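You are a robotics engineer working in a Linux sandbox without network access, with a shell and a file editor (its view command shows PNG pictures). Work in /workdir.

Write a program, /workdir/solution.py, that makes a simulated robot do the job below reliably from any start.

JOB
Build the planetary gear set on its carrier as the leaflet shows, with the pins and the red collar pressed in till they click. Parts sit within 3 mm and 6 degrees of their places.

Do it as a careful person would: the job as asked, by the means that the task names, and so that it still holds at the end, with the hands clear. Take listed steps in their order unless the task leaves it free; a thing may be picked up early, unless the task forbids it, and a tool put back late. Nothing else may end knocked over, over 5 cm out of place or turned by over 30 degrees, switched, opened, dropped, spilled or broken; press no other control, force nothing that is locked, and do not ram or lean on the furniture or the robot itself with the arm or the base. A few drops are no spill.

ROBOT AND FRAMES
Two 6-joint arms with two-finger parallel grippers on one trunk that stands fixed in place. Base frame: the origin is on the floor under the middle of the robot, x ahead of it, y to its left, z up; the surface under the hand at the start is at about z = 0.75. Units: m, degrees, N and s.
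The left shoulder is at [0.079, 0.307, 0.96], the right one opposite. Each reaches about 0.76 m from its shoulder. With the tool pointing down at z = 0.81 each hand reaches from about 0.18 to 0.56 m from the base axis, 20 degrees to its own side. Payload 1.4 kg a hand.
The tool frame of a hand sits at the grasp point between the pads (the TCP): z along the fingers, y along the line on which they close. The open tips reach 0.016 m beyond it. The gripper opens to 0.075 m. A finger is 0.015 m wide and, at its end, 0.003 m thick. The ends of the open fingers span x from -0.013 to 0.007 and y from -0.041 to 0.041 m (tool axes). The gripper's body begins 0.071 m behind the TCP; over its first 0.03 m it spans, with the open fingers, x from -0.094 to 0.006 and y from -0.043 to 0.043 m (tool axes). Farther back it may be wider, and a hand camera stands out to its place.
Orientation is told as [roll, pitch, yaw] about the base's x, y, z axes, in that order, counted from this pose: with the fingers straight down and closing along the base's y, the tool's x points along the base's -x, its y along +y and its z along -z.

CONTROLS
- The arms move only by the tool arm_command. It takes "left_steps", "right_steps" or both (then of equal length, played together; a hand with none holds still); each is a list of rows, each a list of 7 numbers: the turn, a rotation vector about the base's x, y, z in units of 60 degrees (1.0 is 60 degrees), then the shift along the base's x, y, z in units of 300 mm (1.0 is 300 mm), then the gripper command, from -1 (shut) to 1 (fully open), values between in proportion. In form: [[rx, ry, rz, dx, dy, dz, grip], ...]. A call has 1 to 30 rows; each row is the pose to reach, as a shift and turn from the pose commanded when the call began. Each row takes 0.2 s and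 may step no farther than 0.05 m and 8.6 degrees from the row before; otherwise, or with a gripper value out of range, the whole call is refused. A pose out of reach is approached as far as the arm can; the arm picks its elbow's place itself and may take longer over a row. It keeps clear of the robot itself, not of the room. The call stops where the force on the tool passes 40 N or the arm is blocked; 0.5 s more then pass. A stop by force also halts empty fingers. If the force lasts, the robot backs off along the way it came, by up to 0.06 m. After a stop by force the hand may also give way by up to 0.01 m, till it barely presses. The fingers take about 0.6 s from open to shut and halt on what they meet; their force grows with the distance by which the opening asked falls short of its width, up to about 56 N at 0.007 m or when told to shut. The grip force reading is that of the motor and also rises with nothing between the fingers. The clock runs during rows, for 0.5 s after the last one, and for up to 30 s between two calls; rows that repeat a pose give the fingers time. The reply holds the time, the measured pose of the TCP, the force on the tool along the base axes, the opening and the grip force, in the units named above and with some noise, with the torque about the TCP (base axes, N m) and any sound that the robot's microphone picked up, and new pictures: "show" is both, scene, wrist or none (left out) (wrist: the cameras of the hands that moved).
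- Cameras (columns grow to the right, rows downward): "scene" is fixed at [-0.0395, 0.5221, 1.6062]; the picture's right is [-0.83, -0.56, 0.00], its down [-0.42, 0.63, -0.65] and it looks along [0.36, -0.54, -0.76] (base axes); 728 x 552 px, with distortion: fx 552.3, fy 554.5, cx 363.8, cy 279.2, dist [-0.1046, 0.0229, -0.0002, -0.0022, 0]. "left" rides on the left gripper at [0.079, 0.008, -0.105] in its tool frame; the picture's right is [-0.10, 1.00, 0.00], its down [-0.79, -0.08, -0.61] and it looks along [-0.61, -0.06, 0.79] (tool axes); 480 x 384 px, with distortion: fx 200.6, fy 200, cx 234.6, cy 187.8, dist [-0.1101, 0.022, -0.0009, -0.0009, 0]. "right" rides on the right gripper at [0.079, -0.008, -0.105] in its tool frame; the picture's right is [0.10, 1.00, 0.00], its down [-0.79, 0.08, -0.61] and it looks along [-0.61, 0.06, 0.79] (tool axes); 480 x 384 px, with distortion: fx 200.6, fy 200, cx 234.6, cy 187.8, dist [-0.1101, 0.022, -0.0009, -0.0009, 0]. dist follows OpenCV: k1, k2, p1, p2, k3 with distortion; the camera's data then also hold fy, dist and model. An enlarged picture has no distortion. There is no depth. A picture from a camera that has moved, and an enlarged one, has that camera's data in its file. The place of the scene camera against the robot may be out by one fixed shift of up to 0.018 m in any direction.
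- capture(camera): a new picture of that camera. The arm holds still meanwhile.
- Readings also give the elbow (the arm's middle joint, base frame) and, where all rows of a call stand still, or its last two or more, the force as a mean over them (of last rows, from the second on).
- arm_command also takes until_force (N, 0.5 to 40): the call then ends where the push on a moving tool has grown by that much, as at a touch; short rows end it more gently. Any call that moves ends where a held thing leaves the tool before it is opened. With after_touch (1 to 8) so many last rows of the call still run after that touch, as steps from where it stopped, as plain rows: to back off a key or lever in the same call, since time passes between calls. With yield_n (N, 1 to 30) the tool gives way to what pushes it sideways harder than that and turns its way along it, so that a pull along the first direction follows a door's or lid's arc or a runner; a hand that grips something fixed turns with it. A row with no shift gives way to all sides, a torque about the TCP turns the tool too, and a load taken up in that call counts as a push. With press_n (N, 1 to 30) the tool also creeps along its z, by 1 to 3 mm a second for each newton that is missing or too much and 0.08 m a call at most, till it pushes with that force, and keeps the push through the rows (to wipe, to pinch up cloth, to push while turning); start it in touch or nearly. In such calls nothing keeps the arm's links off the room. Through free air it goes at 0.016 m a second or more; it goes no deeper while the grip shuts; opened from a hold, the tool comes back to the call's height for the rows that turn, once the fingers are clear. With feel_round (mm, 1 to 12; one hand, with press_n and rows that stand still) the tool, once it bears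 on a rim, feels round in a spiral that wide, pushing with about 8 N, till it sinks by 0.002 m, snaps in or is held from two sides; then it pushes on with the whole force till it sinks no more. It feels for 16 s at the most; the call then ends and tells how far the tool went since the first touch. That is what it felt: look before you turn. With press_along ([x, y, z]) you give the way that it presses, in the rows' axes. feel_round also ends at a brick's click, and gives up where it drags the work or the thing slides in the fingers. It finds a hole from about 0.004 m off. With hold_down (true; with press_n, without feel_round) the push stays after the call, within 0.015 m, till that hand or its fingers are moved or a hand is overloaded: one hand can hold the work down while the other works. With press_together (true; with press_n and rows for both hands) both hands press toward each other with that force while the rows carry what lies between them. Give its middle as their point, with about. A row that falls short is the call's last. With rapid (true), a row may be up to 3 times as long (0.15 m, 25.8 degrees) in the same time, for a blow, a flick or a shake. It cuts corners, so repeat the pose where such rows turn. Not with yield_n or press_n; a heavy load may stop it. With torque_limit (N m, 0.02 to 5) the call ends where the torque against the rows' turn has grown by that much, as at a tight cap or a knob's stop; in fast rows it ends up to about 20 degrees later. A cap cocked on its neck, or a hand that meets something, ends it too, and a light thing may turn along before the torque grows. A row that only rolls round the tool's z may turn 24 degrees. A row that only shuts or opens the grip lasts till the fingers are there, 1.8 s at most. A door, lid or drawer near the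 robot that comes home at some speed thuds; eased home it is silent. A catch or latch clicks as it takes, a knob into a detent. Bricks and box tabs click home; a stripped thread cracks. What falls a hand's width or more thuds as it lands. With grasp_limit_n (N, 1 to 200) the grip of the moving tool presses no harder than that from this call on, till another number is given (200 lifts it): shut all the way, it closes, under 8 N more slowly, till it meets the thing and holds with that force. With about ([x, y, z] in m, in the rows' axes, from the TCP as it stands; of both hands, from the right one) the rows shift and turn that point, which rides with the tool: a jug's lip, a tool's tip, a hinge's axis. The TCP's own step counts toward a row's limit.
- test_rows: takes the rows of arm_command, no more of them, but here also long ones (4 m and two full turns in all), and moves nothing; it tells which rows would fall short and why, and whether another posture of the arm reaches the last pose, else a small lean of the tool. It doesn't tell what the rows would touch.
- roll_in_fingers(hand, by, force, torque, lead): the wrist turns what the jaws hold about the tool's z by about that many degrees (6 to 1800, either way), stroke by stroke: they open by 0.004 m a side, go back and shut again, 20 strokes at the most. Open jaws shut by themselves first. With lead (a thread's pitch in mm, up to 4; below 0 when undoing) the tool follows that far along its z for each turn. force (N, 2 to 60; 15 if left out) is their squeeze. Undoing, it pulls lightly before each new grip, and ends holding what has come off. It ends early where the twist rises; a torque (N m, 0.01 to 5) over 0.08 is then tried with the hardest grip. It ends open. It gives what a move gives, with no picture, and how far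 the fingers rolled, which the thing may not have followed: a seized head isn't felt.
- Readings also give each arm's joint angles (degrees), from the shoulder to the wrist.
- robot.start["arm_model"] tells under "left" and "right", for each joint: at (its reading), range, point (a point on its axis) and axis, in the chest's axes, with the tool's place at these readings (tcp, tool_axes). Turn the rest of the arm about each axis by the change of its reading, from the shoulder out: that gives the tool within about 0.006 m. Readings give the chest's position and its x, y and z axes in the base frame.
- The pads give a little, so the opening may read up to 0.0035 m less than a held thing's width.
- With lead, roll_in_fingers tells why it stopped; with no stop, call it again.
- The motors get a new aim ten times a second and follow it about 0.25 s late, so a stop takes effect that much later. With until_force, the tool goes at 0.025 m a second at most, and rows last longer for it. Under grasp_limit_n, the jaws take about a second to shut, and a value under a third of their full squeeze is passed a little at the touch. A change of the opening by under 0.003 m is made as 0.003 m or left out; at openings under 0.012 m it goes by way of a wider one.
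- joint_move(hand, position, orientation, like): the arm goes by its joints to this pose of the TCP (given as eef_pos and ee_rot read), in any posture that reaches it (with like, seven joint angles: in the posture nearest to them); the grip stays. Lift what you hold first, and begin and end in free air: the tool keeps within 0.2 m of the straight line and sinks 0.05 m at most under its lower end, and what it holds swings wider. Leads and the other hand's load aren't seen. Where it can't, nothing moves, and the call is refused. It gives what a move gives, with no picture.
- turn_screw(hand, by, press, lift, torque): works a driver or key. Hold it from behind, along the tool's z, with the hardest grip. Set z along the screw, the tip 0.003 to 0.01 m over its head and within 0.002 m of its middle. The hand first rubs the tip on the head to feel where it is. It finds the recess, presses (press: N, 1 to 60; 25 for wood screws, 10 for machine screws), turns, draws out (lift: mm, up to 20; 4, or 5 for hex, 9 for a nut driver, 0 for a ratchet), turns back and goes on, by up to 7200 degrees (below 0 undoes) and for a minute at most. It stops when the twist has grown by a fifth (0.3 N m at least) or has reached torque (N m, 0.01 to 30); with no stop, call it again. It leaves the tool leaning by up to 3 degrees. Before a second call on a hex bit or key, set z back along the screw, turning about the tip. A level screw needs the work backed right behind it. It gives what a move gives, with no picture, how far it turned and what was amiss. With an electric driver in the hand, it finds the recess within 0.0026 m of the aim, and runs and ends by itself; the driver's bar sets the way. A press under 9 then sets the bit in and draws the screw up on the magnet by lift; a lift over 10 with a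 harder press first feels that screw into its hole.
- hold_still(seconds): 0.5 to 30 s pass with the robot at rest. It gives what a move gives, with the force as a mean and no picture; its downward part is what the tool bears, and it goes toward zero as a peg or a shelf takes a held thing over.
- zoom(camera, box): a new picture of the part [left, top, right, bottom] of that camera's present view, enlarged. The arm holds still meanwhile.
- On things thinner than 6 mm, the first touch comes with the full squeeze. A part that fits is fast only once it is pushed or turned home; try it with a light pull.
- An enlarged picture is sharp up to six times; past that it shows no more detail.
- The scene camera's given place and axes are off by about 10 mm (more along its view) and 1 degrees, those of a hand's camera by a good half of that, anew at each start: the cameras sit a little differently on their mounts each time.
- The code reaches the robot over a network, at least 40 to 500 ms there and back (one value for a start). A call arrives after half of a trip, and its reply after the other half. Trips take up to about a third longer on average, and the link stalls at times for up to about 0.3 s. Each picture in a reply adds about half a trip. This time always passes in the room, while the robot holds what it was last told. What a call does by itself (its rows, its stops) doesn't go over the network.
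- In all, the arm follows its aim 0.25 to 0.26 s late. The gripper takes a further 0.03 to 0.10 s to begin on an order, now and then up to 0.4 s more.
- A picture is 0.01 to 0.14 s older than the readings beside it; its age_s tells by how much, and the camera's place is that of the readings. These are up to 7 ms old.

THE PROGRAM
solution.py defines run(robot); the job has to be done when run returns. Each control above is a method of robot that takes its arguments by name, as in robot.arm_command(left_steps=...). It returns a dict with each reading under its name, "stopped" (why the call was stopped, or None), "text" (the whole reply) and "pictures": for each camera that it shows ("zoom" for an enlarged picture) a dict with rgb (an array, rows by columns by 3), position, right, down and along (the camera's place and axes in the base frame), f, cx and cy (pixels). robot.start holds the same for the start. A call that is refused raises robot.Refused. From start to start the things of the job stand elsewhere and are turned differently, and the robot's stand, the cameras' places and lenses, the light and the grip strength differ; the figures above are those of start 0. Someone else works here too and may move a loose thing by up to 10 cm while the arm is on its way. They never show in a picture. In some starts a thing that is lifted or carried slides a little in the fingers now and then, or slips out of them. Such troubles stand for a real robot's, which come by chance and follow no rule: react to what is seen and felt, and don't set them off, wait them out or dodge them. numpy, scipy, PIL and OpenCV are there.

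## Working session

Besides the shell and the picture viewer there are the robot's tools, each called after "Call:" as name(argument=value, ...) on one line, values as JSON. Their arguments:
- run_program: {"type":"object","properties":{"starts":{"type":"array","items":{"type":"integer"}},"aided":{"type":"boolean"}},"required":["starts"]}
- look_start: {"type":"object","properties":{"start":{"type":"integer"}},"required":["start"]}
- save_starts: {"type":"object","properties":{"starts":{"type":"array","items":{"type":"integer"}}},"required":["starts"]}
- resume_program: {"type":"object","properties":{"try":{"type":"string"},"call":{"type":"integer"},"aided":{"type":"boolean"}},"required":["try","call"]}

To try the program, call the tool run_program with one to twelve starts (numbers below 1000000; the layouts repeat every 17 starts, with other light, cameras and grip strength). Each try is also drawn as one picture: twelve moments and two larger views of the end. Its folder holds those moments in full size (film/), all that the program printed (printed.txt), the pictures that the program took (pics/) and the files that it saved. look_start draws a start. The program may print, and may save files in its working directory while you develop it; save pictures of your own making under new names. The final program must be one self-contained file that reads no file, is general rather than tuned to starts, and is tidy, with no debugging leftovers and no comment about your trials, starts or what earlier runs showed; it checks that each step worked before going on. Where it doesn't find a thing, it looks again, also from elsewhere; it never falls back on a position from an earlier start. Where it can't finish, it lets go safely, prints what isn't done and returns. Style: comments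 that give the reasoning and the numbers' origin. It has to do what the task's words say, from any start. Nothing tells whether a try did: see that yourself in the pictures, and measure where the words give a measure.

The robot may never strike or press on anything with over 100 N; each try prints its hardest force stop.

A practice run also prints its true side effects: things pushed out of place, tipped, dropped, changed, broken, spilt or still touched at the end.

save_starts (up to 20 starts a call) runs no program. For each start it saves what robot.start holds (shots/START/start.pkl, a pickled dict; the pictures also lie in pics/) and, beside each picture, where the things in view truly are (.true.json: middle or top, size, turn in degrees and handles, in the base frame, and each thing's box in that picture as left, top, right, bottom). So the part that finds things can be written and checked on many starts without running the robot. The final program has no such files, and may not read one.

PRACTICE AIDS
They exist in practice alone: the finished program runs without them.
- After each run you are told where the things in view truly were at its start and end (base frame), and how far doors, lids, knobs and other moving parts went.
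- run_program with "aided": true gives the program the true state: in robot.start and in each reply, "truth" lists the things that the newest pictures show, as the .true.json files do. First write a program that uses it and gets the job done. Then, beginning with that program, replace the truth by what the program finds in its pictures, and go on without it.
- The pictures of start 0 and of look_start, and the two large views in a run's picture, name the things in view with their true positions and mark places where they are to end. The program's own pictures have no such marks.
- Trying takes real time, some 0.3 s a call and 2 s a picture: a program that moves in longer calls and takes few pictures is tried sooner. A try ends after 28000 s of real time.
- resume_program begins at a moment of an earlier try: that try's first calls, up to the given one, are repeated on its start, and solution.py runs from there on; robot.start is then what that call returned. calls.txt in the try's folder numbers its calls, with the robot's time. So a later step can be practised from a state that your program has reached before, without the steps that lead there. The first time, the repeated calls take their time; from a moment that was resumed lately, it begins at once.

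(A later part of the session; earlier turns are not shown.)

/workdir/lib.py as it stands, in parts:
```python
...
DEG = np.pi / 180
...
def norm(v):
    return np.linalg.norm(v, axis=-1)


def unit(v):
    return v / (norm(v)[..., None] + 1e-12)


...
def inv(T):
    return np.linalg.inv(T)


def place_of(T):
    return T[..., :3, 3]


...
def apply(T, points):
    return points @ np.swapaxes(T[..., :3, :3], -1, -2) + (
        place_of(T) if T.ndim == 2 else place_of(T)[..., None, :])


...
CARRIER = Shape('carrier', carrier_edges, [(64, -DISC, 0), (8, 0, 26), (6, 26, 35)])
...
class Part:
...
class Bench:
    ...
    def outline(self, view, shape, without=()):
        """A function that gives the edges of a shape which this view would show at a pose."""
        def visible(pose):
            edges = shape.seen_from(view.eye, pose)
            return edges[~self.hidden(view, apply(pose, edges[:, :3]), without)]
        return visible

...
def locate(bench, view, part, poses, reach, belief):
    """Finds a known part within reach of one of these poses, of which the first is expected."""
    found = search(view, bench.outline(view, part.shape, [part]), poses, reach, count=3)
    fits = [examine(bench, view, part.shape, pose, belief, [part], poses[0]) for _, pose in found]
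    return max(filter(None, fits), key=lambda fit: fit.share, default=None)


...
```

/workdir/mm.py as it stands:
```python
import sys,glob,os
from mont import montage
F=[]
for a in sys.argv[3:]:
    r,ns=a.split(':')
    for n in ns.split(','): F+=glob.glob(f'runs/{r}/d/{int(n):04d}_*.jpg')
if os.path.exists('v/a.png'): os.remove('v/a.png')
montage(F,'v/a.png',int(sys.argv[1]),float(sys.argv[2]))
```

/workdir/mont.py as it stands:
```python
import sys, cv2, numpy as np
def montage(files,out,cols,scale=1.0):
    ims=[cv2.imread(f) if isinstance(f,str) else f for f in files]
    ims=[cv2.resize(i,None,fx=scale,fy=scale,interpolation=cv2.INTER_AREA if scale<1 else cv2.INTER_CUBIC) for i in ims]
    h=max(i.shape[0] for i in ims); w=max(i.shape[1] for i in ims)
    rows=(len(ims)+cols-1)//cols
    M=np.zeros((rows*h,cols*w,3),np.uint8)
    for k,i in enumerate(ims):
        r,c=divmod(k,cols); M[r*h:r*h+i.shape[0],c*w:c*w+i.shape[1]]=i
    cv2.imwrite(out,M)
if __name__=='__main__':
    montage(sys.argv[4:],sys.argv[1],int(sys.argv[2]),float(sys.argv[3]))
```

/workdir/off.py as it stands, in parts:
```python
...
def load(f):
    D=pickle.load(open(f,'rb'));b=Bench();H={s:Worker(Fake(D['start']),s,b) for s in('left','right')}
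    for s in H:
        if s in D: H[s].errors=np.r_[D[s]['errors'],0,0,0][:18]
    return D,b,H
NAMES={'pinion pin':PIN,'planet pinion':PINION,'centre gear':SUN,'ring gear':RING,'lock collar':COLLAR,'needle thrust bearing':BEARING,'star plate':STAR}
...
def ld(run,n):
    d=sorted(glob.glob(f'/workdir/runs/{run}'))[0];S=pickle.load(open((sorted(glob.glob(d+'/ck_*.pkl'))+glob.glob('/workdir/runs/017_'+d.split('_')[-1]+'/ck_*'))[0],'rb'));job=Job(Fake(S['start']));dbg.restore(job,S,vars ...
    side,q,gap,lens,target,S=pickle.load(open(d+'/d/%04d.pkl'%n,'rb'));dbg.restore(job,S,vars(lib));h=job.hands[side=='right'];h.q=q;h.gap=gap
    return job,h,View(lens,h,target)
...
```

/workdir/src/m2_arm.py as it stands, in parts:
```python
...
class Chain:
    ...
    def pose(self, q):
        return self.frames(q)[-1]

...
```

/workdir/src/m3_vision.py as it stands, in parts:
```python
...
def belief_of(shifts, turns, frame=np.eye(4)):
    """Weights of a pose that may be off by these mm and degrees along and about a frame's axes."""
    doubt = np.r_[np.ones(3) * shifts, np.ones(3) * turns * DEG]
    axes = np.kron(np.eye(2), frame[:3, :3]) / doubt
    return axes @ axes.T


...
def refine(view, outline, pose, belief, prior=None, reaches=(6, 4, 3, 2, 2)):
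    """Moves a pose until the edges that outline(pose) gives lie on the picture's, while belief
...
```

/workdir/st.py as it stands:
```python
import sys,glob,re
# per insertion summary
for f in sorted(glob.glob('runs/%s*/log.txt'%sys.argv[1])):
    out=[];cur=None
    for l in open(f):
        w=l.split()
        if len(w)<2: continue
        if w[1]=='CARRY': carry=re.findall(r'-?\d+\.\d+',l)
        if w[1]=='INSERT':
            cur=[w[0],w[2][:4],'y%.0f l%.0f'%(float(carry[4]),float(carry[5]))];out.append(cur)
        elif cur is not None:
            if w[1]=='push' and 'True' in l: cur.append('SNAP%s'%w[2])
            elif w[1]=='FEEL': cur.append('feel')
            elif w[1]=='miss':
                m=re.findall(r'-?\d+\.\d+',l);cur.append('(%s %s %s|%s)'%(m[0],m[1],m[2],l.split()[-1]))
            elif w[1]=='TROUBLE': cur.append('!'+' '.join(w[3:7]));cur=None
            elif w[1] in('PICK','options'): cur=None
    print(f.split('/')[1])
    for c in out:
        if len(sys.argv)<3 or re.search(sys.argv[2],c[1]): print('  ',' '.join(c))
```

```bash
cd /workdir && for r in runs/036_start*; do echo "== $r"; grep -E "TROUBLE|STOPPED|FOUND" $r/log.txt | grep -v "sank and" | cut -c1-110; done; python3 o32.py 036 | tail -20
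```

```text
== runs/036_start0
 195 STOPPED  7 (left hand): the held thing left the tool
 195 TROUBLE the pin slipped out of the fingers
 198 FOUND pin [484.0 375.6 755.7] pinion pin [497.0 370.0 756.0] yaw -118.0 tilt 90
 582 STOPPED  6 (right hand): the held thing left the tool
 582 TROUBLE the centre gear slipped out of the fingers
 585 FOUND centre gear [267.6 -219.1 761.5] centre gear [277.0 -220.0 761.0] yaw -168.0 tilt 0
== runs/036_start12
 442 TROUBLE the pin cannot be put down as it is held
 499 TROUBLE the pin is not where it was
 502 FOUND pin [351.6 430.1 755.6] pinion pin [345.0 427.0 756.0] yaw -62.0 tilt 90
== runs/036_start20
 324 TROUBLE the pin does not go in
 613 TROUBLE the pin does not go in
1016 TROUBLE the pin cannot be put down as it is held
1154 TROUBLE the pin does not go in
1164 TROUBLE something is in the way of the pin
1173 TROUBLE something is in the way of the pin
1174 TROUBLE the pin cannot be put down as it is held
1175 TROUBLE the pin cannot be put down as it is held
1176 TROUBLE the pin cannot be put down as it is held
1177 TROUBLE the pin cannot be put down as it is held
1177 TROUBLE the pin cannot be put down as it is held
1177 TROUBLE the pin cannot be put down as it is held
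1177 TROUBLE the pin cannot be put down as it is held
1177 TROUBLE the pin cannot be put down as it is held
1177 TROUBLE the pin cannot be put down as it is held
1177 TROUBLE the pin cannot be put down as it is held
1177 TROUBLE the pin cannot be put down as it is held
1177 TROUBLE the pin cannot be put down as it is held
== runs/036_start3
== runs/036_start5
 975 TROUBLE the ring gear does not go in
== runs/036_start9
 787 STOPPED  9 (left hand): the held thing left the tool
 787 TROUBLE the pinion slipped out of the fingers
 790 FOUND pinion [333.7 295.1 760.1] planet pinion [334.0 296.0 760.0] yaw 75.0 tilt 180
 811 STOPPED  7 (left hand): the held thing left the tool
 811 TROUBLE the pinion slipped out of the fingers
 890 TROUBLE a pinion cannot be found
 944 FOUND pinion [619.1 -99.1 760.2] planet pinion [596.0 -80.0 792.0] yaw -3.0 tilt 0
 947 TROUBLE the pinion is not where it was
1029 TROUBLE a pinion cannot be found
1091 TROUBLE a pinion cannot be found
1157 TROUBLE a pinion cannot be found
1210 FOUND pinion [619.1 -98.7 760.2] planet pinion [596.0 -80.0 792.0] yaw -3.0 tilt 0
1213 TROUBLE the pinion is not where it was
1295 TROUBLE a pinion cannot be found
1357 TROUBLE a pinion cannot be found
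1423 TROUBLE a pinion cannot be found
1485 FOUND pinion [619.2 -98.8 760.3] planet pinion [596.0 -80.0 792.0] yaw -3.0 tilt 0
1490 TROUBLE the pinion is not where it was
1571 TROUBLE a pinion cannot be found
1634 TROUBLE a pinion cannot be found
1701 TROUBLE a pinion cannot be found
1763 FOUND pinion [619.6 -99.7 760.2] planet pinion [596.0 -80.0 792.0] yaw -3.0 tilt 0
1768 TROUBLE the pinion is not where it was
1849 TROUBLE a pinion cannot be found
1913 TROUBLE a pinion cannot be found
   [ -1.7  19.8 761.1   0.3   1.7   0.    0.    1.1  -0.5   1. ] start0 776
   [ -1.2  19.9 760.9  -0.1  -1.    0.   -0.1   1.7  -1.1   0.7] start0 732
   [ -1.2  29.9 761.   -0.2  -1.3   0.   -0.1   1.8  -0.2   0.7] start5 795
   [ -1.2  20.2 762.2  -0.7  -3.4   0.   -0.1   1.4  -0.3   0.9] start0 680
   [ -0.7  20.1 761.1  -0.1  -0.8  -0.1  -0.6   0.5  -0.5   0.9] start5 691
   [ -0.5  30.2 761.3  -0.   -0.4   0.    0.1  -0.7  -0.9   0.9] start12 939
   [ -0.4  40.  760.5  -0.2  -1.7   0.1   0.3   0.3  -1.    0.9] start3 794
   [ -0.4  40.2 761.4   0.   -0.3  -0.    0.    1.5  -0.6   0.8] start5 848
   [  0.7  25.1 761.3  -0.1  -1.5  -0.2  -1.3   0.1  -0.2   1. ] start9 664
   [  1.1  30.5 760.6  -0.   -1.    0.   -0.2  -0.3  -0.7   1. ] start5 743
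   [  1.4  45.8 760.7   0.   -2.8  -0.    0.5  -0.2  -1.1   0.9] start3 944
ring gear 5 mean [  3.32  33.4  757.76   0.63   1.34  -5.77  -1.38   0.68   0.38   0.73] 
   sd [2.8  9.69 1.08 0.48 1.15 2.02 0.8  0.88 0.35 0.15] 
  corr [ 1.    0.69  0.92 -0.74 -0.87  0.41 -0.49 -0.84  0.34  0.72]
star plate 4 mean [  0.18  27.65 764.35   0.25   1.05   0.51  -0.2    0.03  -1.33   0.8 ] 
   sd [0.67 7.34 0.57 0.09 0.75 0.63 0.35 0.74 0.24 0.08] 
  corr [ 1.    0.88  0.15 -0.77  0.43 -0.94 -0.01 -0.84 -0.09 -0.92]
collar 4 mean [  0.03  25.22 755.75  -0.02  -0.28   0.12   0.15  -0.19  -1.32   0.71] 
   sd [ 0.41 14.93  0.27  0.1   0.54  0.09  0.38  0.94  0.5   0.17] 
  corr [ 1.    0.88  0.28  0.2   0.34 -0.89  0.05 -0.53 -0.91 -0.93]
```

```bash
cd /workdir && ./lg 036_start9 765 815 'sink' | cut -c1-170; grep -E "^(78[5-9]|80[89]|81[0-2]) " runs/036_start9/calls.txt | cut -c1-120
```

```text
 765    travel right [0.4 2.5 0.8 -0.2 -0.3 0.7] [-1.8 -0.4 0.1]
 766 carrier 0.97 224 [1.1 -0.3 0.2 0.1 0.0 -0.4]
 766 phase 0.85 32.19
 766 phase 0.40 21.91
 766 phase 0.12 -116.85
 766 phase 0.48 27.66
 766 options [3.5 3.9]
 767    travel right [2.7 0.4 0.2 0.2 -0.1 0.0] [0.0 -0.2 0.9]
 768    travel left [-2.1 1.8 1.3 0.2 -0.2 -0.3] [-0.4 0.4 0.1]
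 769 spot pinion [9.5 8.7] [-0.6 0.2 0.6 0.1 -0.2 0.2] [360.6 275.7 760.5] planet pinion [362.0 276.0 760.0] yaw 34.0 tilt 0
 769 options [1.5 3.8]
 771 PICK left pinion [351.3 270.1 774.1 33.6 40.4 -0.2] 0.00
 772    travel left [-0.6 1.2 -2.1 -0.1 0.7 -0.3] [1.0 -0.7 -0.2]
 773 spot pinion [9.2] [0.7 -1.2 -0.3 0.3 0.4 0.8] [360.1 275.9 761.1] planet pinion [362.0 276.0 760.0] yaw 34.0 tilt 0
 779 spot pinion [9.4] [0.0 -0.1 -0.4 0.0 -0.0 0.3] [360.9 274.6 760.8] planet pinion [362.0 276.0 760.0] yaw 34.0 tilt 0
 785 gripped 32.10 [0.8 0.2 -0.3 -0.1 0.1 -0.1]
 786 lifted 32.10 [-0.2 0.1 -1.8] [7.2 0.0 23.8]
 786 CARRY 2.39 [552.7 -38.7 804.9 -62.9 39.9 -0.0]
 787 STOPPED  9 (left hand): the held thing left the tool
 787 TEXT stopped in row 9 (left hand): the held thing left the tool; the commanded pose is now the measured one
 787 TROUBLE the pinion slipped out of the fingers
 789    travel left [-0.9 -2.4 0.5 0.2 -0.5 -0.7] [-1.1 -1.2 -0.5]
 790 FOUND pinion [333.7 295.1 760.1] planet pinion [334.0 296.0 760.0] yaw 75.0 tilt 180
 790 options [5.1 38.1]
 791    travel left [-0.5 -2.3 -0.7 -0.2 0.0 -0.4] [0.2 -0.2 0.7]
 792 spot pinion [9.5 8.7] [-0.9 1.9 0.7 -0.0 -0.1 -0.6] [333.7 295.1 760.1] planet pinion [334.0 296.0 760.0] yaw 75.0 tilt 180
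 792 options [3.1 40.8]
 794 PICK left pinion [322.8 299.7 774.0 -15.2 40.0 0.1] 0.00
 796    travel left [0.8 -0.2 0.8 0.0 -0.3 0.1] [0.2 0.5 0.6]
 797 spot pinion [9.8] [-0.0 0.1 -0.3 0.2 0.2 1.2] [332.8 297.0 760.8] planet pinion [334.0 296.0 760.0] yaw 75.0 tilt 180
 803 spot pinion [9.1] [-0.1 -0.3 -0.1 -0.1 -0.1 -4.6] [332.8 297.0 760.5] planet pinion [334.0 296.0 760.0] yaw 75.0 tilt 180
 809 gripped 32.40 [1.2 0.5 1.1 0.1 0.1 -0.1]
 810 lifted 32.40 [0.4 0.2 -2.2] [8.3 -0.0 24.6]
 810 CARRY 2.28 [552.8 -39.0 806.2 -62.8 39.9 0.1]
 811 STOPPED  7 (left hand): the held thing left the tool
 811 TEXT heard: thud
 811 TEXT stopped in row 7 (left hand): the held thing left the tool; the commanded pose is now the measured one
 811 TROUBLE the pinion slipped out of the fingers
 812 TEXT heard: thud
 812    travel left [-0.5 0.8 -0.2 -0.3 -0.3 0.4] [-1.6 0.2 0.1]
 815    travel left [1.3 -1.8 -0.4 0.3 -0.1 -0.6] [1.1 -0.1 -0.7]
785 1372.1 s arm_command
786 1374.2 s arm_command
787 1376.7 s arm_command
788 1378.5 s arm_command
789 1384.2 s arm_command
808 1413.9 s arm_command
809 1415.2 s arm_command
810 1417.3 s arm_command
811 1419.5 s arm_command
812 1424.8 s arm_command
```

```bash
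cd /workdir && python3 st.py 036_start20 | cut -c1-150; ./lg 036_start20 1000 1178 'sink|travel|carrier' | cut -c1-150 | tail -62
```

```text
036_start20
   220 pin y-23 l30 (3.4 -2.6 9.6|4)
   241 pin y-23 l31 (4.4 -2.4 9.3|3)
   262 pin y-23 l31 (2.9 -1.7 9.3|2)
   284 pin y-23 l31 (5.9 -2.7 9.2|2)
   305 pin y-23 l32 (3.4 -2.7 9.2|2) !pin does not go
   362 pin y-23 l35 SNAP16 (-1.5 0.7 0.8|3)
   509 pin y-8 l35 (3.8 -0.5 5.8|0)
   530 pin y-23 l37 (5.5 -1.6 8.7|0)
   551 pin y-8 l36 (0.7 0.3 5.4|1)
   572 pin y-23 l38 (7.8 -2.8 9.0|2)
   594 pin y-8 l36 (1.7 3.4 5.4|2) !pin does not go
   652 pin y-23 l35 (5.5 -3.4 8.7|2)
   674 pin y-23 l35 (7.7 -3.2 7.9|2)
   696 pin y-38 l36 SNAP12 (-1.3 1.1 0.9|3)
   778 pin y22 l40 (4.1 1.2 5.0|3)
   800 pin y22 l39 (5.4 1.6 5.2|4)
   822 pin y7 l38 SNAP16 (-1.9 -0.6 1.0|5)
   974 pin y-23 l45 (5.7 -2.7 3.4|2)
   996 pin y-24 l43 (8.3 -2.7 8.7|4) !pin cannot be put
   1054 pin y-23 l45 (5.5 -1.9 4.8|1)
   1076 pin y-8 l47 (4.6 -1.6 8.2|1)
   1098 pin y-8 l46 (3.6 -0.7 8.3|1)
   1122 pin y-69 l79 (6.1 -4.8 20.2|31)
   1139 pin y-70 l78 (6.0 -0.3 16.0|30) !pin does not go
1116 push 12 [3.5 -1.4 6.3 0.5 -0.9 0.2] [0.7 -0.6 4.8] False
1117 held 1 None None 10.50 pinion pin [652.0 20.0 800.0] yaw 109.0 tilt 1
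1117 miss [3.6 -0.7 8.3] [0.4 -1.1 0.3] pinion pin [652.0 20.0 800.0] yaw 109.0 tilt 1
1118 CARRY 30.23 [643.1 14.2 806.3 -8.4 45.6 -0.5]
1120 held 1 None None 10.50 pinion pin [647.0 20.0 817.0] yaw 110.0 tilt 1
1120 held 25 0.74 [-15.2 4.2 6.6 4.4 33.1 0.9] 10.50 pinion pin [647.0 20.0 817.0] yaw 110.0 tilt 1
1120 CARRY 274.27 [647.6 18.9 799.4 -69.2 79.0 0.3]
1122 held 1 0.53 [1.7 0.6 -0.8 -3.5 -4.3 0.1] 10.50 pinion pin [646.0 9.0 830.0] yaw 46.0 tilt 32
1122 INSERT pin [35.0 0.0 -8.0]
1123 held 1 0.57 [-1.5 -0.5 -0.1 1.5 3.6 -4.1] 10.50 pinion pin [646.0 9.0 830.0] yaw 46.0 tilt 32
1127 held 1 0.69 [0.4 0.2 1.7 1.9 -1.3 4.2] 10.50 pinion pin [648.0 7.0 820.0] yaw 50.0 tilt 30
1131 held 1 None None 10.50 pinion pin [647.0 2.0 821.0] yaw 45.0 tilt 31
1133 reached 23.17 entry 8
1134 push 8 [5.4 -1.4 21.4 -1.2 1.1 1.0] [-1.7 0.5 10.8] False
1135 push 12 [5.3 -1.2 20.1 -0.9 1.1 0.9] [-2.0 -0.1 10.6] False
1136 held 1 None None 10.50 pinion pin [653.0 5.0 820.0] yaw 47.0 tilt 31
1136 miss [6.1 -4.8 20.2] [-0.9 1.1 0.9] pinion pin [653.0 5.0 820.0] yaw 47.0 tilt 31
1137 CARRY 266.41 [647.8 18.5 798.8 -69.5 77.9 -1.4]
1139 held 1 0.54 [1.3 0.6 -1.5 -2.9 -1.9 -0.0] 10.50 pinion pin [646.0 8.0 828.0] yaw 46.0 tilt 31
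1139 INSERT pin [35.0 0.0 -8.0]
1140 held 1 0.71 [-1.4 -0.7 -0.4 2.0 2.8 8.5] 10.50 pinion pin [646.0 8.0 828.0] yaw 46.0 tilt 31
1144 held 1 None None 10.50 pinion pin [645.0 10.0 819.0] yaw 38.0 tilt 30
1148 held 1 None None 10.50 pinion pin [648.0 9.0 817.0] yaw 38.0 tilt 30
1150 reached 18.73 entry 8
1151 push 8 [5.7 0.4 16.5 -0.2 0.3 1.3] [-2.3 0.3 9.0] False
1152 push 12 [5.9 0.2 16.0 -0.2 0.7 1.2] [-7.1 2.6 9.5] False
1153 held 1 None None 10.70 pinion pin [653.0 10.0 817.0] yaw 39.0 tilt 30
1153 miss [6.0 -0.3 16.0] [-0.2 0.7 1.2] pinion pin [653.0 10.0 817.0] yaw 39.0 tilt 30
1154 TROUBLE the pin does not go in
1155 CARRY 26.08 [594.6 213.1 763.5 -120.0 -12.5 -0.0]
1158 held 1 0.72 [0.4 0.2 -5.6 0.8 -0.5 -3.5] 10.70 pinion pin [590.0 227.0 783.0] yaw -13.0 tilt 60
1164 touched 8.78
1164 TROUBLE something is in the way of the pin
1165 CARRY 25.06 [557.4 291.5 769.5 -105.0 -11.6 -0.0]
1167 held 1 0.66 [0.7 -0.2 -0.7 -4.0 1.4 0.1] 10.70 pinion pin [547.0 302.0 782.0] yaw 1.0 tilt 59
1173 touched 8.97
1173 TROUBLE something is in the way of the pin
1174 CARRY inf [669.9 118.9 768.1 -0.0 -15.9 0.0]
1174 TROUBLE the pin cannot be put down as it is held
1175 CARRY inf [669.9 118.9 768.1 -0.0 -15.9 0.0]
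1175 TROUBLE the pin cannot be put down as it is held
1176 CARRY inf [669.9 118.9 768.1 -0.0 -15.9 0.0]
1176 TROUBLE the pin cannot be put down as it is held
1177 CARRY inf [669.9 118.9 768.1 -0.0 -15.9 0.0]
1177 TROUBLE the pin cannot be put down as it is held
1177 CARRY inf [669.9 118.9 768.1 -0.0 -15.9 0.0]
1177 TROUBLE the pin cannot be put down as it is held
1177 CARRY inf [669.9 118.9 768.1 -0.0 -15.9 0.0]
1177 TROUBLE the pin cannot be put down as it is held
1177 CARRY inf [669.9 118.9 768.1 -0.0 -15.9 0.0]
1177 TROUBLE the pin cannot be put down as it is held
1177 CARRY inf [669.9 118.9 768.1 -0.0 -15.9 0.0]
1177 TROUBLE the pin cannot be put down as it is held
1177 CARRY inf [669.9 118.9 768.1 -0.0 -15.9 0.0]
1177 TROUBLE the pin cannot be put down as it is held
1177 CARRY inf [669.9 118.9 768.1 -0.0 -15.9 0.0]
1177 TROUBLE the pin cannot be put down as it is held
1177 CARRY inf [669.9 118.9 768.1 -0.0 -15.9 0.0]
1177 TROUBLE the pin cannot be put down as it is held
1177 CARRY inf [669.9 118.9 768.1 -0.0 -15.9 0.0]
1177 TROUBLE the pin cannot be put down as it is held
1177 CARRY inf [669.9 118.9 768.1 -0.0 -15.9 0.0]
```

```bash
cd /workdir && ./lg 036_start20 200 262 'travel' | cut -c1-150; python3 st.py 036_start3 pin$ | cut -c1-150; grep -A2 found runs/036_start{3,20}/log.txt | cut -c1-200
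```

```text
 201 spot pin [8.6 7.7] [0.8 0.6 0.2 0.7 -0.1 0.1] [560.0 220.0 768.0] pinion pin [554.0 226.0 768.0] yaw 147.0 tilt 0
 201 socket 0.89 0.31
 201 options [-0.9 183.2]
 203 PICK left pin [554.3 220.8 783.0 -5.1 30.1 0.7] 0.00
 205 spot pin [8.7] [-0.0 -0.1 -0.2 -0.5 -1.5 -0.6] [560.8 220.4 768.2] pinion pin [554.0 226.0 768.0] yaw 147.0 tilt 0
 206    sink 36.00 [-0.7 0.7 -2.9 0.0 0.7 0.1] [1.2 -0.9 -0.6] 27.50
 207    sink 27 [1.5 0.4 3.5 -0.2 -0.5 0.2] [0.5 0.2 -0.1] 27.50
 208    sink 20 [0.9 0.6 3.5 -0.2 -0.7 0.2] [-0.4 0.9 0.4] 27.50
 209    sink 15 [0.3 0.8 0.9 -0.0 -0.7 -0.0] [-0.6 0.1 1.8] 27.50
 210    sink 12 [-0.9 0.9 -1.6 0.1 0.1 0.0] [-0.8 1.2 -0.9] 27.50
 211 spot pin [9.3] [-0.1 -0.4 -0.7 -0.3 -1.2 -0.3] [560.3 220.5 767.9] pinion pin [554.0 226.0 768.0] yaw 147.0 tilt 0
 212    sink 9 [-0.1 0.6 -1.0 0.2 0.7 0.1] [-0.2 -0.5 -0.1] 27.50
 213    sink 6 [-0.6 -0.4 -1.5 0.0 -0.0 0.0] [-2.6 1.0 0.1] 27.50
 214    sink 4 [-0.5 -0.8 0.7 -0.1 -0.0 -0.1] [-0.2 -0.5 -0.3] 27.50
 215    sink 2 [0.2 -0.8 2.1 -0.1 -0.2 -0.1] [-0.3 0.1 -0.2] 27.50
 216    sink 0 [0.1 -0.9 0.8 -0.1 -0.0 -0.1] [0.1 0.5 0.2] 27.50
 217 gripped 10.70 [-0.3 -0.9 -0.6 -0.1 0.1 -0.1]
 218 lifted 10.70 [3.1 -0.2 -2.1] [10.3 0.1 31.3]
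 218 CARRY 0.81 [575.2 15.1 806.3 -23.3 29.9 -0.1]
 220 held 1 1.00 [0.2 0.4 -0.3 -0.6 -1.6 -0.0] 10.70 pinion pin [581.0 20.0 822.0] yaw 129.0 tilt 2
 220 INSERT pin [-35.0 0.0 -8.0]
 221 held 1 0.86 [-0.0 0.0 -0.1 0.1 0.3 0.0] 10.70 pinion pin [581.0 20.0 822.0] yaw 129.0 tilt 2
 221 carrier 0.94 252 [-0.2 0.4 -1.4 -0.0 0.2 -0.1]
 222    sink 26 [2.0 1.8 2.6 -0.2 -0.4 0.1] [1.6 -1.0 -0.7] 10.70
 223    sink 23 [1.6 0.8 3.8 -0.2 -0.4 0.0] [-0.1 -0.8 0.1] 10.70
 224    sink 20 [-1.6 0.8 -3.9 -0.0 0.1 -0.1] [-0.8 1.6 0.6] 10.70
 225 held 1 0.89 [-0.1 -0.1 -0.7 0.9 2.0 -0.5] 10.70 pinion pin [577.0 19.0 806.0] yaw 128.0 tilt 4
 225 carrier 0.90 217 [-0.0 0.1 -1.5 -0.1 0.2 -0.2]
 226    sink 17 [-1.2 0.9 -5.6 0.5 0.6 0.2] [2.4 -0.1 -0.8] 10.70
 227    sink 15 [-0.5 0.1 -2.7 0.1 0.1 0.1] [2.2 -0.5 -0.2] 10.70
 228    sink 13 [-0.5 0.1 -0.7 0.1 0.1 0.2] [1.6 0.1 -1.3] 10.70
 229 held 1 0.97 [-0.0 0.0 0.7 -1.1 -2.1 0.4] 10.70 pinion pin [578.0 18.0 803.0] yaw 129.0 tilt 2
 229 carrier 0.85 216 [0.1 -0.0 -1.2 -0.1 0.1 0.2]
 230    sink 11 [1.5 -1.4 7.0 -0.5 -0.9 -0.0] [-1.2 1.4 -0.7] 10.70
 231    sink 9 [0.5 -0.6 2.6 -0.1 -0.3 0.1] [1.0 -1.0 -1.0] 10.70
 232    sink 7 [0.9 -1.1 3.0 -0.3 -0.5 -0.0] [1.7 -0.8 1.3] 10.70
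 233    sink 5 [1.8 -1.7 4.8 -0.5 -1.0 0.0] [0.8 -0.6 1.7] 10.70
 234    sink 3 [1.7 -1.9 6.6 -0.5 -0.9 0.0] [1.2 -1.2 2.7] 10.70
 235    sink 1 [1.6 -1.9 8.2 -0.5 -0.9 -0.0] [0.9 -1.1 3.8] 10.70
 235 reached 9.17 entry 8
 236 push 8 [1.2 -1.9 8.3 -0.3 -0.4 -0.0] [-1.3 0.0 7.5] False
 237 push 12 [1.1 -2.2 8.3 -0.5 -0.5 -0.1] [0.0 0.2 8.0] False
 238 held 1 1.00 [-0.0 0.0 -0.6 1.0 2.1 0.2] 10.70 pinion pin [582.0 16.0 800.0] yaw 129.0 tilt 4
 238 carrier 0.85 215 [-1.6 -0.2 -3.2 0.1 0.4 0.1]
 238 miss [3.4 -2.6 9.6] [0.4 1.3 0.2] pinion pin [582.0 16.0 800.0] yaw 129.0 tilt 4
 239 CARRY 0.74 [574.6 14.9 807.1 -23.3 30.7 -0.0]
 241 held 1 1.00 [0.1 0.1 0.5 -0.5 -1.8 -0.1] 10.70 pinion pin [578.0 19.0 818.0] yaw 128.0 tilt 3
 241 INSERT pin [-35.0 0.0 -8.0]
 242 held 1 1.00 [-0.0 -0.0 -0.1 -0.1 0.3 0.1] 10.70 pinion pin [578.0 19.0 818.0] yaw 128.0 tilt 3
 242 carrier 0.90 244 [-0.5 -0.8 -1.4 -0.1 0.2 0.1]
 243    sink 26 [0.1 -0.5 2.8 -0.2 -0.4 -0.1] [-2.0 1.4 0.2] 10.70
 244    sink 23 [-0.0 -0.5 1.7 -0.2 -0.3 -0.1] [-0.7 0.4 -1.1] 10.70
 245    sink 20 [0.9 -0.9 2.1 -0.2 -0.4 -0.0] [0.7 0.0 0.0] 10.70
 246 held 1 1.00 [-0.0 -0.0 -0.1 -0.1 0.1 -0.1] 10.70 pinion pin [581.0 16.0 813.0] yaw 128.0 tilt 3
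 246 carrier 0.90 244 [-0.6 -0.8 -1.7 -0.1 0.2 0.2]
 247    sink 17 [-1.8 0.7 -4.2 -0.0 0.1 -0.2] [1.8 -0.2 0.5] 10.70
 248    sink 15 [-0.9 0.2 -1.0 -0.0 -0.0 -0.2] [-1.7 0.2 -0.2] 10.70
 249    sink 13 [0.4 -0.6 1.9 -0.2 -0.2 -0.2] [-0.3 -0.1 -0.2] 10.70
 250 held 1 1.00 [-0.0 -0.0 -0.1 0.2 0.5 0.0] 10.70 pinion pin [581.0 17.0 805.0] yaw 128.0 tilt 3
 250 carrier 0.88 225 [-0.6 -0.8 -1.5 -0.1 0.2 0.2]
 251    sink 11 [0.6 -0.6 -0.9 -0.0 0.0 -0.2] [0.7 -0.9 1.2] 10.70
 252    sink 9 [1.1 -0.5 1.4 -0.2 -0.2 -0.1] [5.4 -2.9 1.3] 10.70
 253    sink 7 [1.3 -0.3 2.7 -0.4 -0.6 -0.1] [1.5 -1.8 2.0] 10.70
 254    sink 5 [1.3 -0.3 4.3 -0.5 -0.8 -0.1] [-1.8 1.5 1.0] 10.70
 255    sink 3 [1.4 -0.4 6.1 -0.4 -0.7 -0.1] [-1.3 1.1 1.7] 10.70
 256    sink 1 [2.1 -0.6 8.1 -0.4 -0.7 0.2] [-1.6 2.2 3.4] 10.70
 256 reached 9.10 entry 8
 257 push 8 [1.7 -0.5 8.1 -0.3 -0.5 0.1] [-0.1 0.5 7.5] False
 258 push 12 [1.6 -0.9 7.9 -0.4 -0.4 -0.0] [-1.9 0.6 9.2] False
 259 held 1 1.00 [-0.0 0.0 -0.3 0.5 1.4 -0.0] 10.70 pinion pin [582.0 16.0 800.0] yaw 128.0 tilt 3
 259 carrier 0.86 217 [-1.3 -0.3 -3.3 -0.0 0.4 0.1]
 259 miss [4.4 -2.4 9.3] [0.1 0.9 0.1] pinion pin [582.0 16.0 800.0] yaw 128.0 tilt 3
 260 CARRY 0.70 [574.3 15.0 807.1 -23.3 31.2 0.1]
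 262 held 1 0.86 [0.1 0.2 0.8 -0.8 -2.9 0.0] 10.70 pinion pin [578.0 19.0 816.0] yaw 128.0 tilt 2
 262 INSERT pin [-35.0 0.0 -8.0]
036_start3
   185 pin y-24 l30 SNAP12 (0.2 0.1 0.2|1)
   297 pin y-24 l35 SNAP12 (0.0 0.1 0.2|1)
   381 pin y42 l47 SNAP12 (-0.3 -0.4 0.3|4)
   460 pin y-8 l45 SNAP12 (0.4 -0.8 0.1|2)
runs/036_start3/log.txt:  98 found [1, 1, 1, 1, 4, 1, 4] [616.0 12.9 782.0]
runs/036_start3/log.txt-  98 [0.5 -0.4 1.1 -1.8 2.9 0.9 5.2 -0.7 2.8 -1.1 4.0 2.4 0.4 -1.0 0.1 -0.5 0.1 0.0]
runs/036_start3/log.txt-  98 [-0.2 0.2 -0.5 -1.2 1.9 0.4 -5.2 0.7 -0.1 7.8 -0.2 -1.1 0.6 0.2 -0.5 -0.5 -0.4 -0.5]
--
runs/036_start20/log.txt:  95 found [1, 1, 1, 1, 4, 1, 4] [616.3 12.0 782.0]
runs/036_start20/log.txt-  95 [0.3 -0.4 -0.1 -0.7 2.6 0.7 4.6 -0.1 -3.4 -7.6 2.9 18.1 -0.6 -0.3 0.8 -0.4 -0.1 -0.2]
runs/036_start20/log.txt-  95 [-0.1 -0.0 -0.5 -1.1 2.1 -0.4 -4.6 0.1 -1.0 -6.6 5.9 2.0 -0.1 0.2 -0.3 -0.0 -0.2 -0.3]
```

```bash
cd /workdir && cat off.py; cat o31.py; grep fingers runs/036_start20/log.txt | head; rm -f v/a.png; python3 mm.py 2 0.6 036_start20:211,250
```

```text
# offline helpers
import pickle,glob,json,re,cv2,numpy as np
from lib import *
from mont import montage
np.set_printoptions(precision=2,suppress=True,linewidth=170)
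class Fake:
    Refused=KeyError
    def __init__(s,start): s.start=start
def mkview(hands,d):
    h=hands[d[0]];h.q=d[1];h.gap=d[2];v=View(d[3],h,d[4] if len(d)>4 else None)
    if v.target is None:
        r=v.pose[:3,:3]@[(240-d[3]['cx'])/d[3]['f'],(192-d[3]['cy'])/d[3]['f'],1];v.target=v.eye+r*(760-v.eye[2])/r[2]
    return v
def load(f):
    D=pickle.load(open(f,'rb'));b=Bench();H={s:Worker(Fake(D['start']),s,b) for s in('left','right')}
    for s in H:
        if s in D: H[s].errors=np.r_[D[s]['errors'],0,0,0][:18]
    return D,b,H
NAMES={'pinion pin':PIN,'planet pinion':PINION,'centre gear':SUN,'ring gear':RING,'lock collar':COLLAR,'needle thrust bearing':BEARING,'star plate':STAR}
def truth(s):
    seen={}
    for f in sorted(glob.glob(f'/workdir/shots/{s%17}/**/*.true.json',recursive=True)):
        for t in json.load(open(f))['things']:
            if t['name'] in NAMES: seen[(t['name'],tuple(t['centre']))]=(NAMES[t['name']],np.array(t['centre'])*1000,t)
    L=list(seen.values());sp=[t for t in L if t[0] is STAR][0][1]
    return L,np.array([sp[0]+155,sp[1]-36,782])
def draw(v,E=None,T=None,s=2,im=None,agree=None,col=(0,255,0)):
    if im is None: im=cv2.resize(v.lens['rgb'][...,::-1],None,fx=s,fy=s,interpolation=cv2.INTER_CUBIC)
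    if E is not None:
      for i,u in enumerate((v.pixels(apply(T,E[:,:3]))+.5)*s-.5):
        if abs(u).max()<1e4: cv2.circle(im,(int(u[0]*16),int(u[1]*16)),18,col if agree is None or agree[i]>.3 else (0,0,255),-1,cv2.LINE_AA,4)
    return im
def drawfit(f,s=2,im=None): return draw(f.view,f.edges,f.pose,s,im,f.agree)
def fitdims(make,p0,free,items,its=4,doubt=(20,20,20,.2,.2,.2)):
    """items: [view,pose]; make(p)->edges(eye)"""
    p=np.array(p0,float)
    for it in range(its):
        H=1e-3*np.eye(len(free));g=0;fits=[]
        for item in items:
            v,T=item[:2];db=item[2] if len(item)>2 else doubt
            def ol(T,p=None):
                E=make(P if p is None else p)(apply(inv(T),v.eye));return E[~v.behind_fingers(apply(T,E[:,:3]))]
            P=p;f=refine(v,ol,T,db,prior=item[3] if len(item)>3 else None);item[1]=T=f.pose;fits.append(f);E=f.edges
            if len(E)<10: continue
            found,n,w=trace(v,E,T,3);X_=apply(T,E[:,:3]);u=v.pixels(X_);r=((found-u)*n).sum(1)
            Jt=np.stack([((v.pixels(X_+.01*e)-u)*n).sum(1)/.01 for e in np.eye(3)],1);J=np.c_[Jt,np.cross(X_-place_of(T),Jt)];Jp=[]
            for k in free:
                E2=ol(T,p+1e-3*np.eye(len(p))[k]);j=norm(E[:,None,:3]-E2[None,:,:3]).argmin(1);d=((v.pixels(apply(T,E2[j,:3]))-u)*n).sum(1)/1e-3;Jp.append(np.where(abs(d)<100,d,0))
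            Jp=np.array(Jp).T;W=w/(1+(r/1.5)**2);B=np.diag(1/np.array(db)**2)
            Jp=Jp-J@np.linalg.solve((J.T*W)@J+B,(J.T*W)@Jp);H=H+(Jp.T*W)@Jp;g=g+(Jp.T*W)@r
        p[free]+=np.linalg.solve(H,g)
    return p,np.sqrt(np.diag(np.linalg.inv(H))),fits
def cropfit(f,size=330,rad=None):
    u=f.view.pixels(apply(f.pose,f.edges[:,:3])) if len(f.edges) else np.array([[0,0],[480,384.]]);c=(u.max(0)+u.min(0))/2;w=(u.max(0)-u.min(0)).max()*.75+8;s=size/(2*w)
    im=cv2.warpAffine(f.view.lens['rgb'][...,::-1].copy(),np.array([[s,0,-(c[0]-w)*s],[0,s,-(c[1]-w)*s]]),(size,size),flags=cv2.INTER_CUBIC)
    if len(f.edges):
      for a,q in zip(f.agree,(u-c+w)*s): cv2.circle(im,(int(q[0]*16),int(q[1]*16)),16,(0,255,0) if a>.3 else (0,0,255),-1,cv2.LINE_AA,4)
    return im
def drawmap(b,s=.8):
    im=np.dstack([(b.clutter*255/290)*(b.clutter>22),b.bare*90+(b.clutter==TRAY)*60,((b.clutter>0)&(b.clutter<=22))*200]).astype(np.uint8)
    im[b.clutter>22]+=np.array([0,0,60],np.uint8)
    for p in b.parts:
        for r in p.rims(): im[b.footprint(r)]={PIN:(255,255,255),PINION:(0,255,255),SUN:(255,255,0),RING:(255,0,255)}.get(p.shape,(160,160,160))
    return cv2.resize(im[100:500,80:700][::-1,::-1],None,fx=s,fy=s,interpolation=cv2.INTER_AREA)
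import lib,dbg
def ld(run,n):
    d=sorted(glob.glob(f'/workdir/runs/{run}'))[0];S=pickle.load(open((sorted(glob.glob(d+'/ck_*.pkl'))+glob.glob('/workdir/runs/017_'+d.split('_')[-1]+'/ck_*'))[0],'rb'));job=Job(Fake(S['start']));dbg.restore(job,S,vars(lib))
    side,q,gap,lens,target,S=pickle.load(open(d+'/d/%04d.pkl'%n,'rb'));dbg.restore(job,S,vars(lib));h=job.hands[side=='right'];h.q=q;h.gap=gap
    return job,h,View(lens,h,target)
def nearest(job,p,shape=None): return min([x for x in job.bench.parts if shape in(None,x.shape)],key=lambda x:norm(x.middle-p))
def crop(v,p,r,size,*fits):
    c=v.pixels(p);w=r*v.lens['f']/apply(v.to_camera,p)[2];s=size/(2*w)
    im=cv2.warpAffine(v.lens['rgb'][...,::-1].copy(),np.array([[s,0,-(c[0]-w)*s],[0,s,-(c[1]-w)*s]]),(size,size),flags=cv2.INTER_CUBIC)
    for f in fits:
      if f is not None and len(f.edges):
        for a,q in zip(f.agree,(v.pixels(apply(f.pose,f.edges[:,:3]))-c+w)*s): cv2.circle(im,(int(q[0]*16),int(q[1]*16)),18,(0,255,0) if a>.3 else (0,0,255),-1,cv2.LINE_AA,4)
    return im
def label(im,t): cv2.putText(im,t,(3,14),0,.5,(0,255,255));return im
import glob,re,sys,collections
import numpy as np
np.set_printoptions(precision=1,suppress=True,linewidth=170)
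D=collections.defaultdict(list)
for f in sorted(sum([glob.glob('runs/%s_*/log.txt'%r) for r in sys.argv[1:]],[])):
    run=f.split('/')[1];L=open(f).read().split('\n')
    # true seats: from truth of pins when seated
    pins=[np.array(m.group(1).split(),float) for l in L for m in [re.search(r'miss .* pinion pin \[(.*?)\]',l)] if m]
    pins=[p for p in pins if p[2]<793.5]
    if len(pins)<4: continue
    c=np.mean(pins[-4:],0)[:2];seats=[p[:2] for p in pins]+[c];done=set()
    for l in L:
        m=re.search(r'PICK (\w+) ([a-z ]+?) \[',l)
        if m: side,name=m.groups();k=l
        m=re.search(r'CARRY \S+ \[(.*)\]',l)
        if m: tp=np.array(m.group(1).split(),float)
        m=re.search(r'(\d+) miss \[(.*?)\] \[(.*?)\] .*?\[(.*?)\] yaw \S+ tilt (\d+)',l)
        if m and k not in done:
            done.add(k)
            seen=np.array(m.group(2).split(),float);t=np.array(m.group(4).split(),float)
            true=min((t[:2]-s for s in seats),key=np.linalg.norm)
            e=seen[:2]-true;h=np.array([np.cos(np.radians(tp[3])),np.sin(np.radians(tp[3]))])
            D[name].append((tp[4],e@h,e@[-h[1],h[0]],seen[2],run[4:],m.group(1)))
for k,v in D.items():
    v.sort();a=np.array([x[:4] for x in v]);print(k,len(v),'radial mean %.2f sd %.2f lateral mean %.2f sd %.2f'%(a[:,1].mean(),a[:,1].std(),a[:,2].mean(),a[:,2].std()))
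    for lo,hi in((0,27),(27,33),(33,42),(42,70)):
        m=(a[:,0]>=lo)&(a[:,0]<hi)
        if m.any(): print('   lean',lo,hi,np.sort(a[m,1]))
  54 fingers left 1.00 [8.0 -3.1 -17.9]
  57 fingers left 0.97 [0.0 -0.0 0.1]
  60 fingers left 0.98 [-0.1 0.0 -0.1]
  63 fingers left 0.98 [-0.0 0.0 -0.1]
  75 fingers right 1.00 [6.2 -6.3 -2.2]
  78 fingers right 0.99 [6.3 -6.3 -2.3]
  82 fingers right 1.00 [6.3 -6.3 -2.3]
  85 fingers right 0.90 [6.3 -6.4 -2.2]
```

View /workdir/v/a.png

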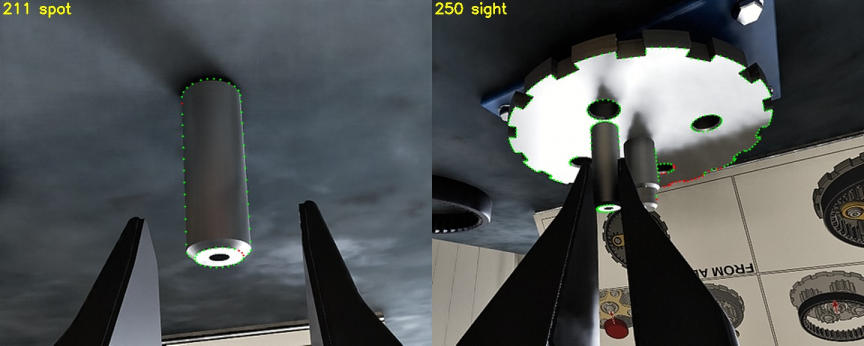

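```bash
cd /workdir && cat > o34.py <<'EOF'
from off import *
import sys
def tr(run,n,name):
    S=pickle.load(open(f'runs/{run}/d/%04d.pkl'%n,'rb'))[-1];return [(np.array(t['centre'])*1000,t) for t in S['truth'] if t['name']==name]
run=sys.argv[1]
for n in map(int,sys.argv[2:]):
    job,h,v=ld(run,n);c=job.carrier
    ol=job.bench.outline(v,CARRIER,[c])
    f0=refine(v,ol,c.pose,belief_of([2,2,1],[.3,.3,1]),reaches=(9,6,4,3,2,2))
    f1=refine(v,ol,f0.pose,belief_of(20,3),reaches=(4,3,2,2,2))
    tc=tr(run,n,'planet carrier')[0][0];tc[2]=782
    part=h.held;tp=min(tr(run,n,[k for k in NAMES if NAMES[k] is part.shape][0]),key=lambda t:norm(t[0]-part.middle))[0]
    print(n,'fit0',dbg.d6(c.pose,f0.pose),'free',dbg.d6(c.pose,f1.pose))
    for f in(f0,f1):
        R=f.pose[:3,:3]@c.pose[:3,:3].T
        true=place_of(f.pose)+R@(tp-tc);ray=unit(part.middle-v.eye);e=true-part.middle
        print('    true-est',e,'along',(e@ray).round(1),'true in tool',apply(inv(v.tool),true),'est',apply(inv(v.tool),part.middle))
    g=locate(job.bench,v,part,[part.pose],8,belief_of(20,10))
    if g: print('    free part fit along',((Part(part.shape,g.pose).middle-part.middle)@ray).round(1),dbg.d6(part.pose,g.pose))
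EOF
python3 o34.py 036_start20 221 229 250 259 ; ./lg 036_start3 165 195 'sink|travel' | grep -E "held|carrier" | cut -c1-120
```

```text
 185 held 1 1.00 [0.0 0.1 0.5 -0.2 -0.6 0.0] 10.50 pinion pin [575.0 23.0 821.0] yaw 49.0 tilt 0
 186 held 1 1.00 [0.0 0.0 0.0 -0.1 -0.5 0.0] 10.50 pinion pin [575.0 23.0 821.0] yaw 49.0 tilt 0
 186 carrier 0.98 244 [-0.2 -0.2 0.3 -0.3 0.2 -0.1]
 190 held 1 0.97 [-0.0 0.0 0.1 -0.1 -0.1 0.0] 10.50 pinion pin [576.0 20.0 815.0] yaw 49.0 tilt 1
 190 carrier 0.98 233 [-0.1 0.1 0.1 -0.3 0.2 -0.0]
 194 held 1 1.00 [-0.0 -0.1 -0.2 0.4 0.6 -0.0] 10.50 pinion pin [576.0 20.0 805.0] yaw 49.0 tilt 1
 194 carrier 0.92 218 [-0.1 -0.1 0.3 -0.3 0.2 -0.1]Traceback (most recent call last):
  File "/workdir/o34.py", line 13, in <module>
    print(n,'fit0',dbg.d6(c.pose,f0.pose),'free',dbg.d6(c.pose,f1.pose))
                   ~~~~~~^^^^^^^^^^^^^^^^
  File "/workdir/dbg.py", line 10, in d6
    c=G['change'](A,B);c[3:]*=57.3;return c
      ~^^^^^^^^^^
KeyError: 'change'
```

```bash
cd /workdir && echo "dbg.attach(vars(lib))" >> off.py && python3 o34.py 036_start20 221 229 250 259 ; python3 o34.py 036_start3 186 194
```

```text
221 fit0 [-0.2   0.43 -1.4  -0.02  0.21 -0.08] free [-0.18  0.42 -1.42 -0.02  0.23 -0.08]
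    true-est [ 4.11 -2.68 -1.71] along 5.2 true in tool [-1.48 -0.36 19.71] est [ 1.83  0.47 15.81]
    true-est [ 4.14 -2.68 -1.72] along 5.2 true in tool [-1.5  -0.35 19.74] est [ 1.83  0.47 15.81]
    free part fit along 3.9 [ 2.38 -1.37 -1.56  1.27  2.25 -0.03]
229 fit0 [ 0.05 -0.01 -1.22 -0.15  0.14  0.23] free [ 0.07 -0.02 -1.24 -0.15  0.16  0.22]
    true-est [ 3.82 -3.08 -1.74] along 5.1 true in tool [-1.3  -0.96 19.67] est [ 1.87  0.4  15.77]
    true-est [ 3.84 -3.09 -1.75] along 5.1 true in tool [-1.32 -0.95 19.69] est [ 1.87  0.4  15.77]
    free part fit along 4.0 [ 2.47 -1.37 -1.56  1.25  2.27 -0.01]
250 fit0 [-0.63 -0.8  -1.46 -0.08  0.22  0.15] free [-0.62 -0.81 -1.48 -0.08  0.24  0.14]
    true-est [ 3.64 -1.84 -1.65] along 4.4 true in tool [-1.08  0.09 19.73] est [ 1.65  0.33 16.29]
    true-est [ 3.66 -1.84 -1.66] along 4.4 true in tool [-1.1   0.09 19.75] est [ 1.65  0.33 16.29]
    free part fit along 2.7 [ 1.63 -0.93 -1.06  0.9   1.51  0.  ]
259 fit0 [-1.31 -0.34 -3.27 -0.03  0.35  0.05] free [-1.28 -0.35 -3.32 -0.02  0.4   0.04]
    true-est [ 2.4  -1.93 -1.38] along 3.3 true in tool [-0.43 -0.46 19.51] est [ 1.44  0.36 16.82]
    true-est [ 2.45 -1.94 -1.41] along 3.4 true in tool [-0.46 -0.45 19.55] est [ 1.44  0.36 16.82]
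    free part fit along 3.5 [ 3.   -1.66 -1.04  0.11 -0.35 -0.  ]
186 fit0 [-0.25 -0.22  0.33 -0.3   0.2  -0.08] free [-0.27 -0.21  0.34 -0.32  0.22 -0.09]
    true-est [ 0.33 -0.73 -0.67] along 0.9 true in tool [ 0.8  -0.46 15.66] est [ 0.99  0.08 14.79]
    true-est [ 0.33 -0.7  -0.64] along 0.8 true in tool [ 0.81 -0.44 15.63] est [ 0.99  0.08 14.79]
    free part fit along -1.1 [-0.65  0.35  0.48 -0.35 -0.76 -0.  ]
194 fit0 [-0.13 -0.14  0.29 -0.31  0.19 -0.1 ] free [-0.14 -0.13  0.3  -0.33  0.2  -0.12]
    true-est [ 0.48  0.1  -0.02] along 0.3 true in tool [ 0.56  0.28 15.2 ] est [ 0.9   0.   14.99]
    true-est [ 0.47  0.12 -0.01] along 0.3 true in tool [ 0.57  0.3  15.18] est [ 0.9   0.   14.99]
    free part fit along -1.5 [-0.92  0.49  0.69 -0.53 -0.91  0.  ]
```

```bash
cd /workdir && cat > o35.py <<'EOF'
from off import *
import sys
run=sys.argv[1]
for n in map(int,sys.argv[2:]):
    job,h,v=ld(run,n);part=min(job.bench.parts[1:],key=lambda p:norm(p.middle-v.target))
    g=locate(job.bench,v,part,[part.pose],8,belief_of(20,2));ray=unit(part.middle-v.eye)
    print(n,part.shape.name,part.middle,'ray',ray,'dist',norm(part.middle-v.eye).round(),'tool',dbg.tp(v.tool),'q',v.q/DEG)
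    if g: print('    free part fit along',((Part(part.shape,g.pose).middle-part.middle)@ray).round(1),dbg.d6(part.pose,g.pose))
EOF
python3 o35.py 036_start20 201 205 211; ./lg 036_start20 50 98 'travel' | cut -c1-150 | head; grep -h "carrier 0" runs/036_start20/log.txt | awk 'NR%12==0' | cut -c1-80 | head -12
```

```text
201 pin [560. 220. 768.] ray [ 0.41  0.21 -0.89] dist 166.0 tool [575.87 219.93 848.14  31.26  13.55  -0.31] q [ -8.88  62.77  24.18  83.42 -10.98 -39.78]
    free part fit along -1.0 [ 0.34  0.34  1.23  0.76 -0.23  0.  ]
205 pin [560.78 220.36 768.15] ray [ 0.77 -0.16 -0.62] dist 142.0 tool [555.08 222.53 815.74  -4.48  29.75   0.55] q [-9.94 40.39 76.39 34.58 -5.6  -4.91]
    free part fit along 3.1 [ 2.17 -0.56 -2.27 -0.28 -0.04  0.  ]
211 pin [560.28 220.47 767.91] ray [ 0.86 -0.19 -0.47] dist 131.0 tool [552.48 221.97 792.96  -5.62  31.51   0.49] q [-9.98 41.3  81.44 26.83 -5.1  -3.91]
    free part fit along 4.3 [ 2.88 -1.08 -2.61  0.15  1.31  0.01]
  54 fingers left 1.00 [8.0 -3.1 -17.9]
  57 fingers left 0.97 [0.0 -0.0 0.1]
  60 fingers left 0.98 [-0.1 0.0 -0.1]
  63 fingers left 0.98 [-0.0 0.0 -0.1]
  75 fingers right 1.00 [6.2 -6.3 -2.2]
  78 fingers right 0.99 [6.3 -6.3 -2.3]
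  82 fingers right 1.00 [6.3 -6.3 -2.3]
  85 fingers right 0.90 [6.3 -6.4 -2.2]
  95 found [1, 1, 1, 1, 4, 1, 4] [616.3 12.0 782.0]
  95 [0.3 -0.4 -0.1 -0.7 2.6 0.7 4.6 -0.1 -3.4 -7.6 2.9 18.1 -0.6 -0.3 0.8 -0.4 -0.1 -0.2]
 281 carrier 0.84 215 [-1.1 0.3 -2.7 0.0 0.3 0.2]
 381 carrier 0.72 200 [-0.5 -1.1 -2.5 -0.0 0.3 0.2]
 569 carrier 0.19 223 [-0.0 1.4 0.7 -0.1 -0.0 0.8]
 671 carrier 0.72 219 [-0.9 0.9 -4.0 0.3 0.3 0.2]
 797 carrier 0.26 221 [-0.6 -1.1 -2.3 -1.3 -0.3 2.3]
 993 carrier 0.26 169 [-1.5 -0.0 0.9 0.1 0.1 -1.1]
1095 carrier 0.76 173 [-1.6 -0.6 -4.1 0.1 0.5 0.2]
1153 carrier 0.16 201 [-2.8 -3.4 1.5 -0.4 -0.2 0.1]
```

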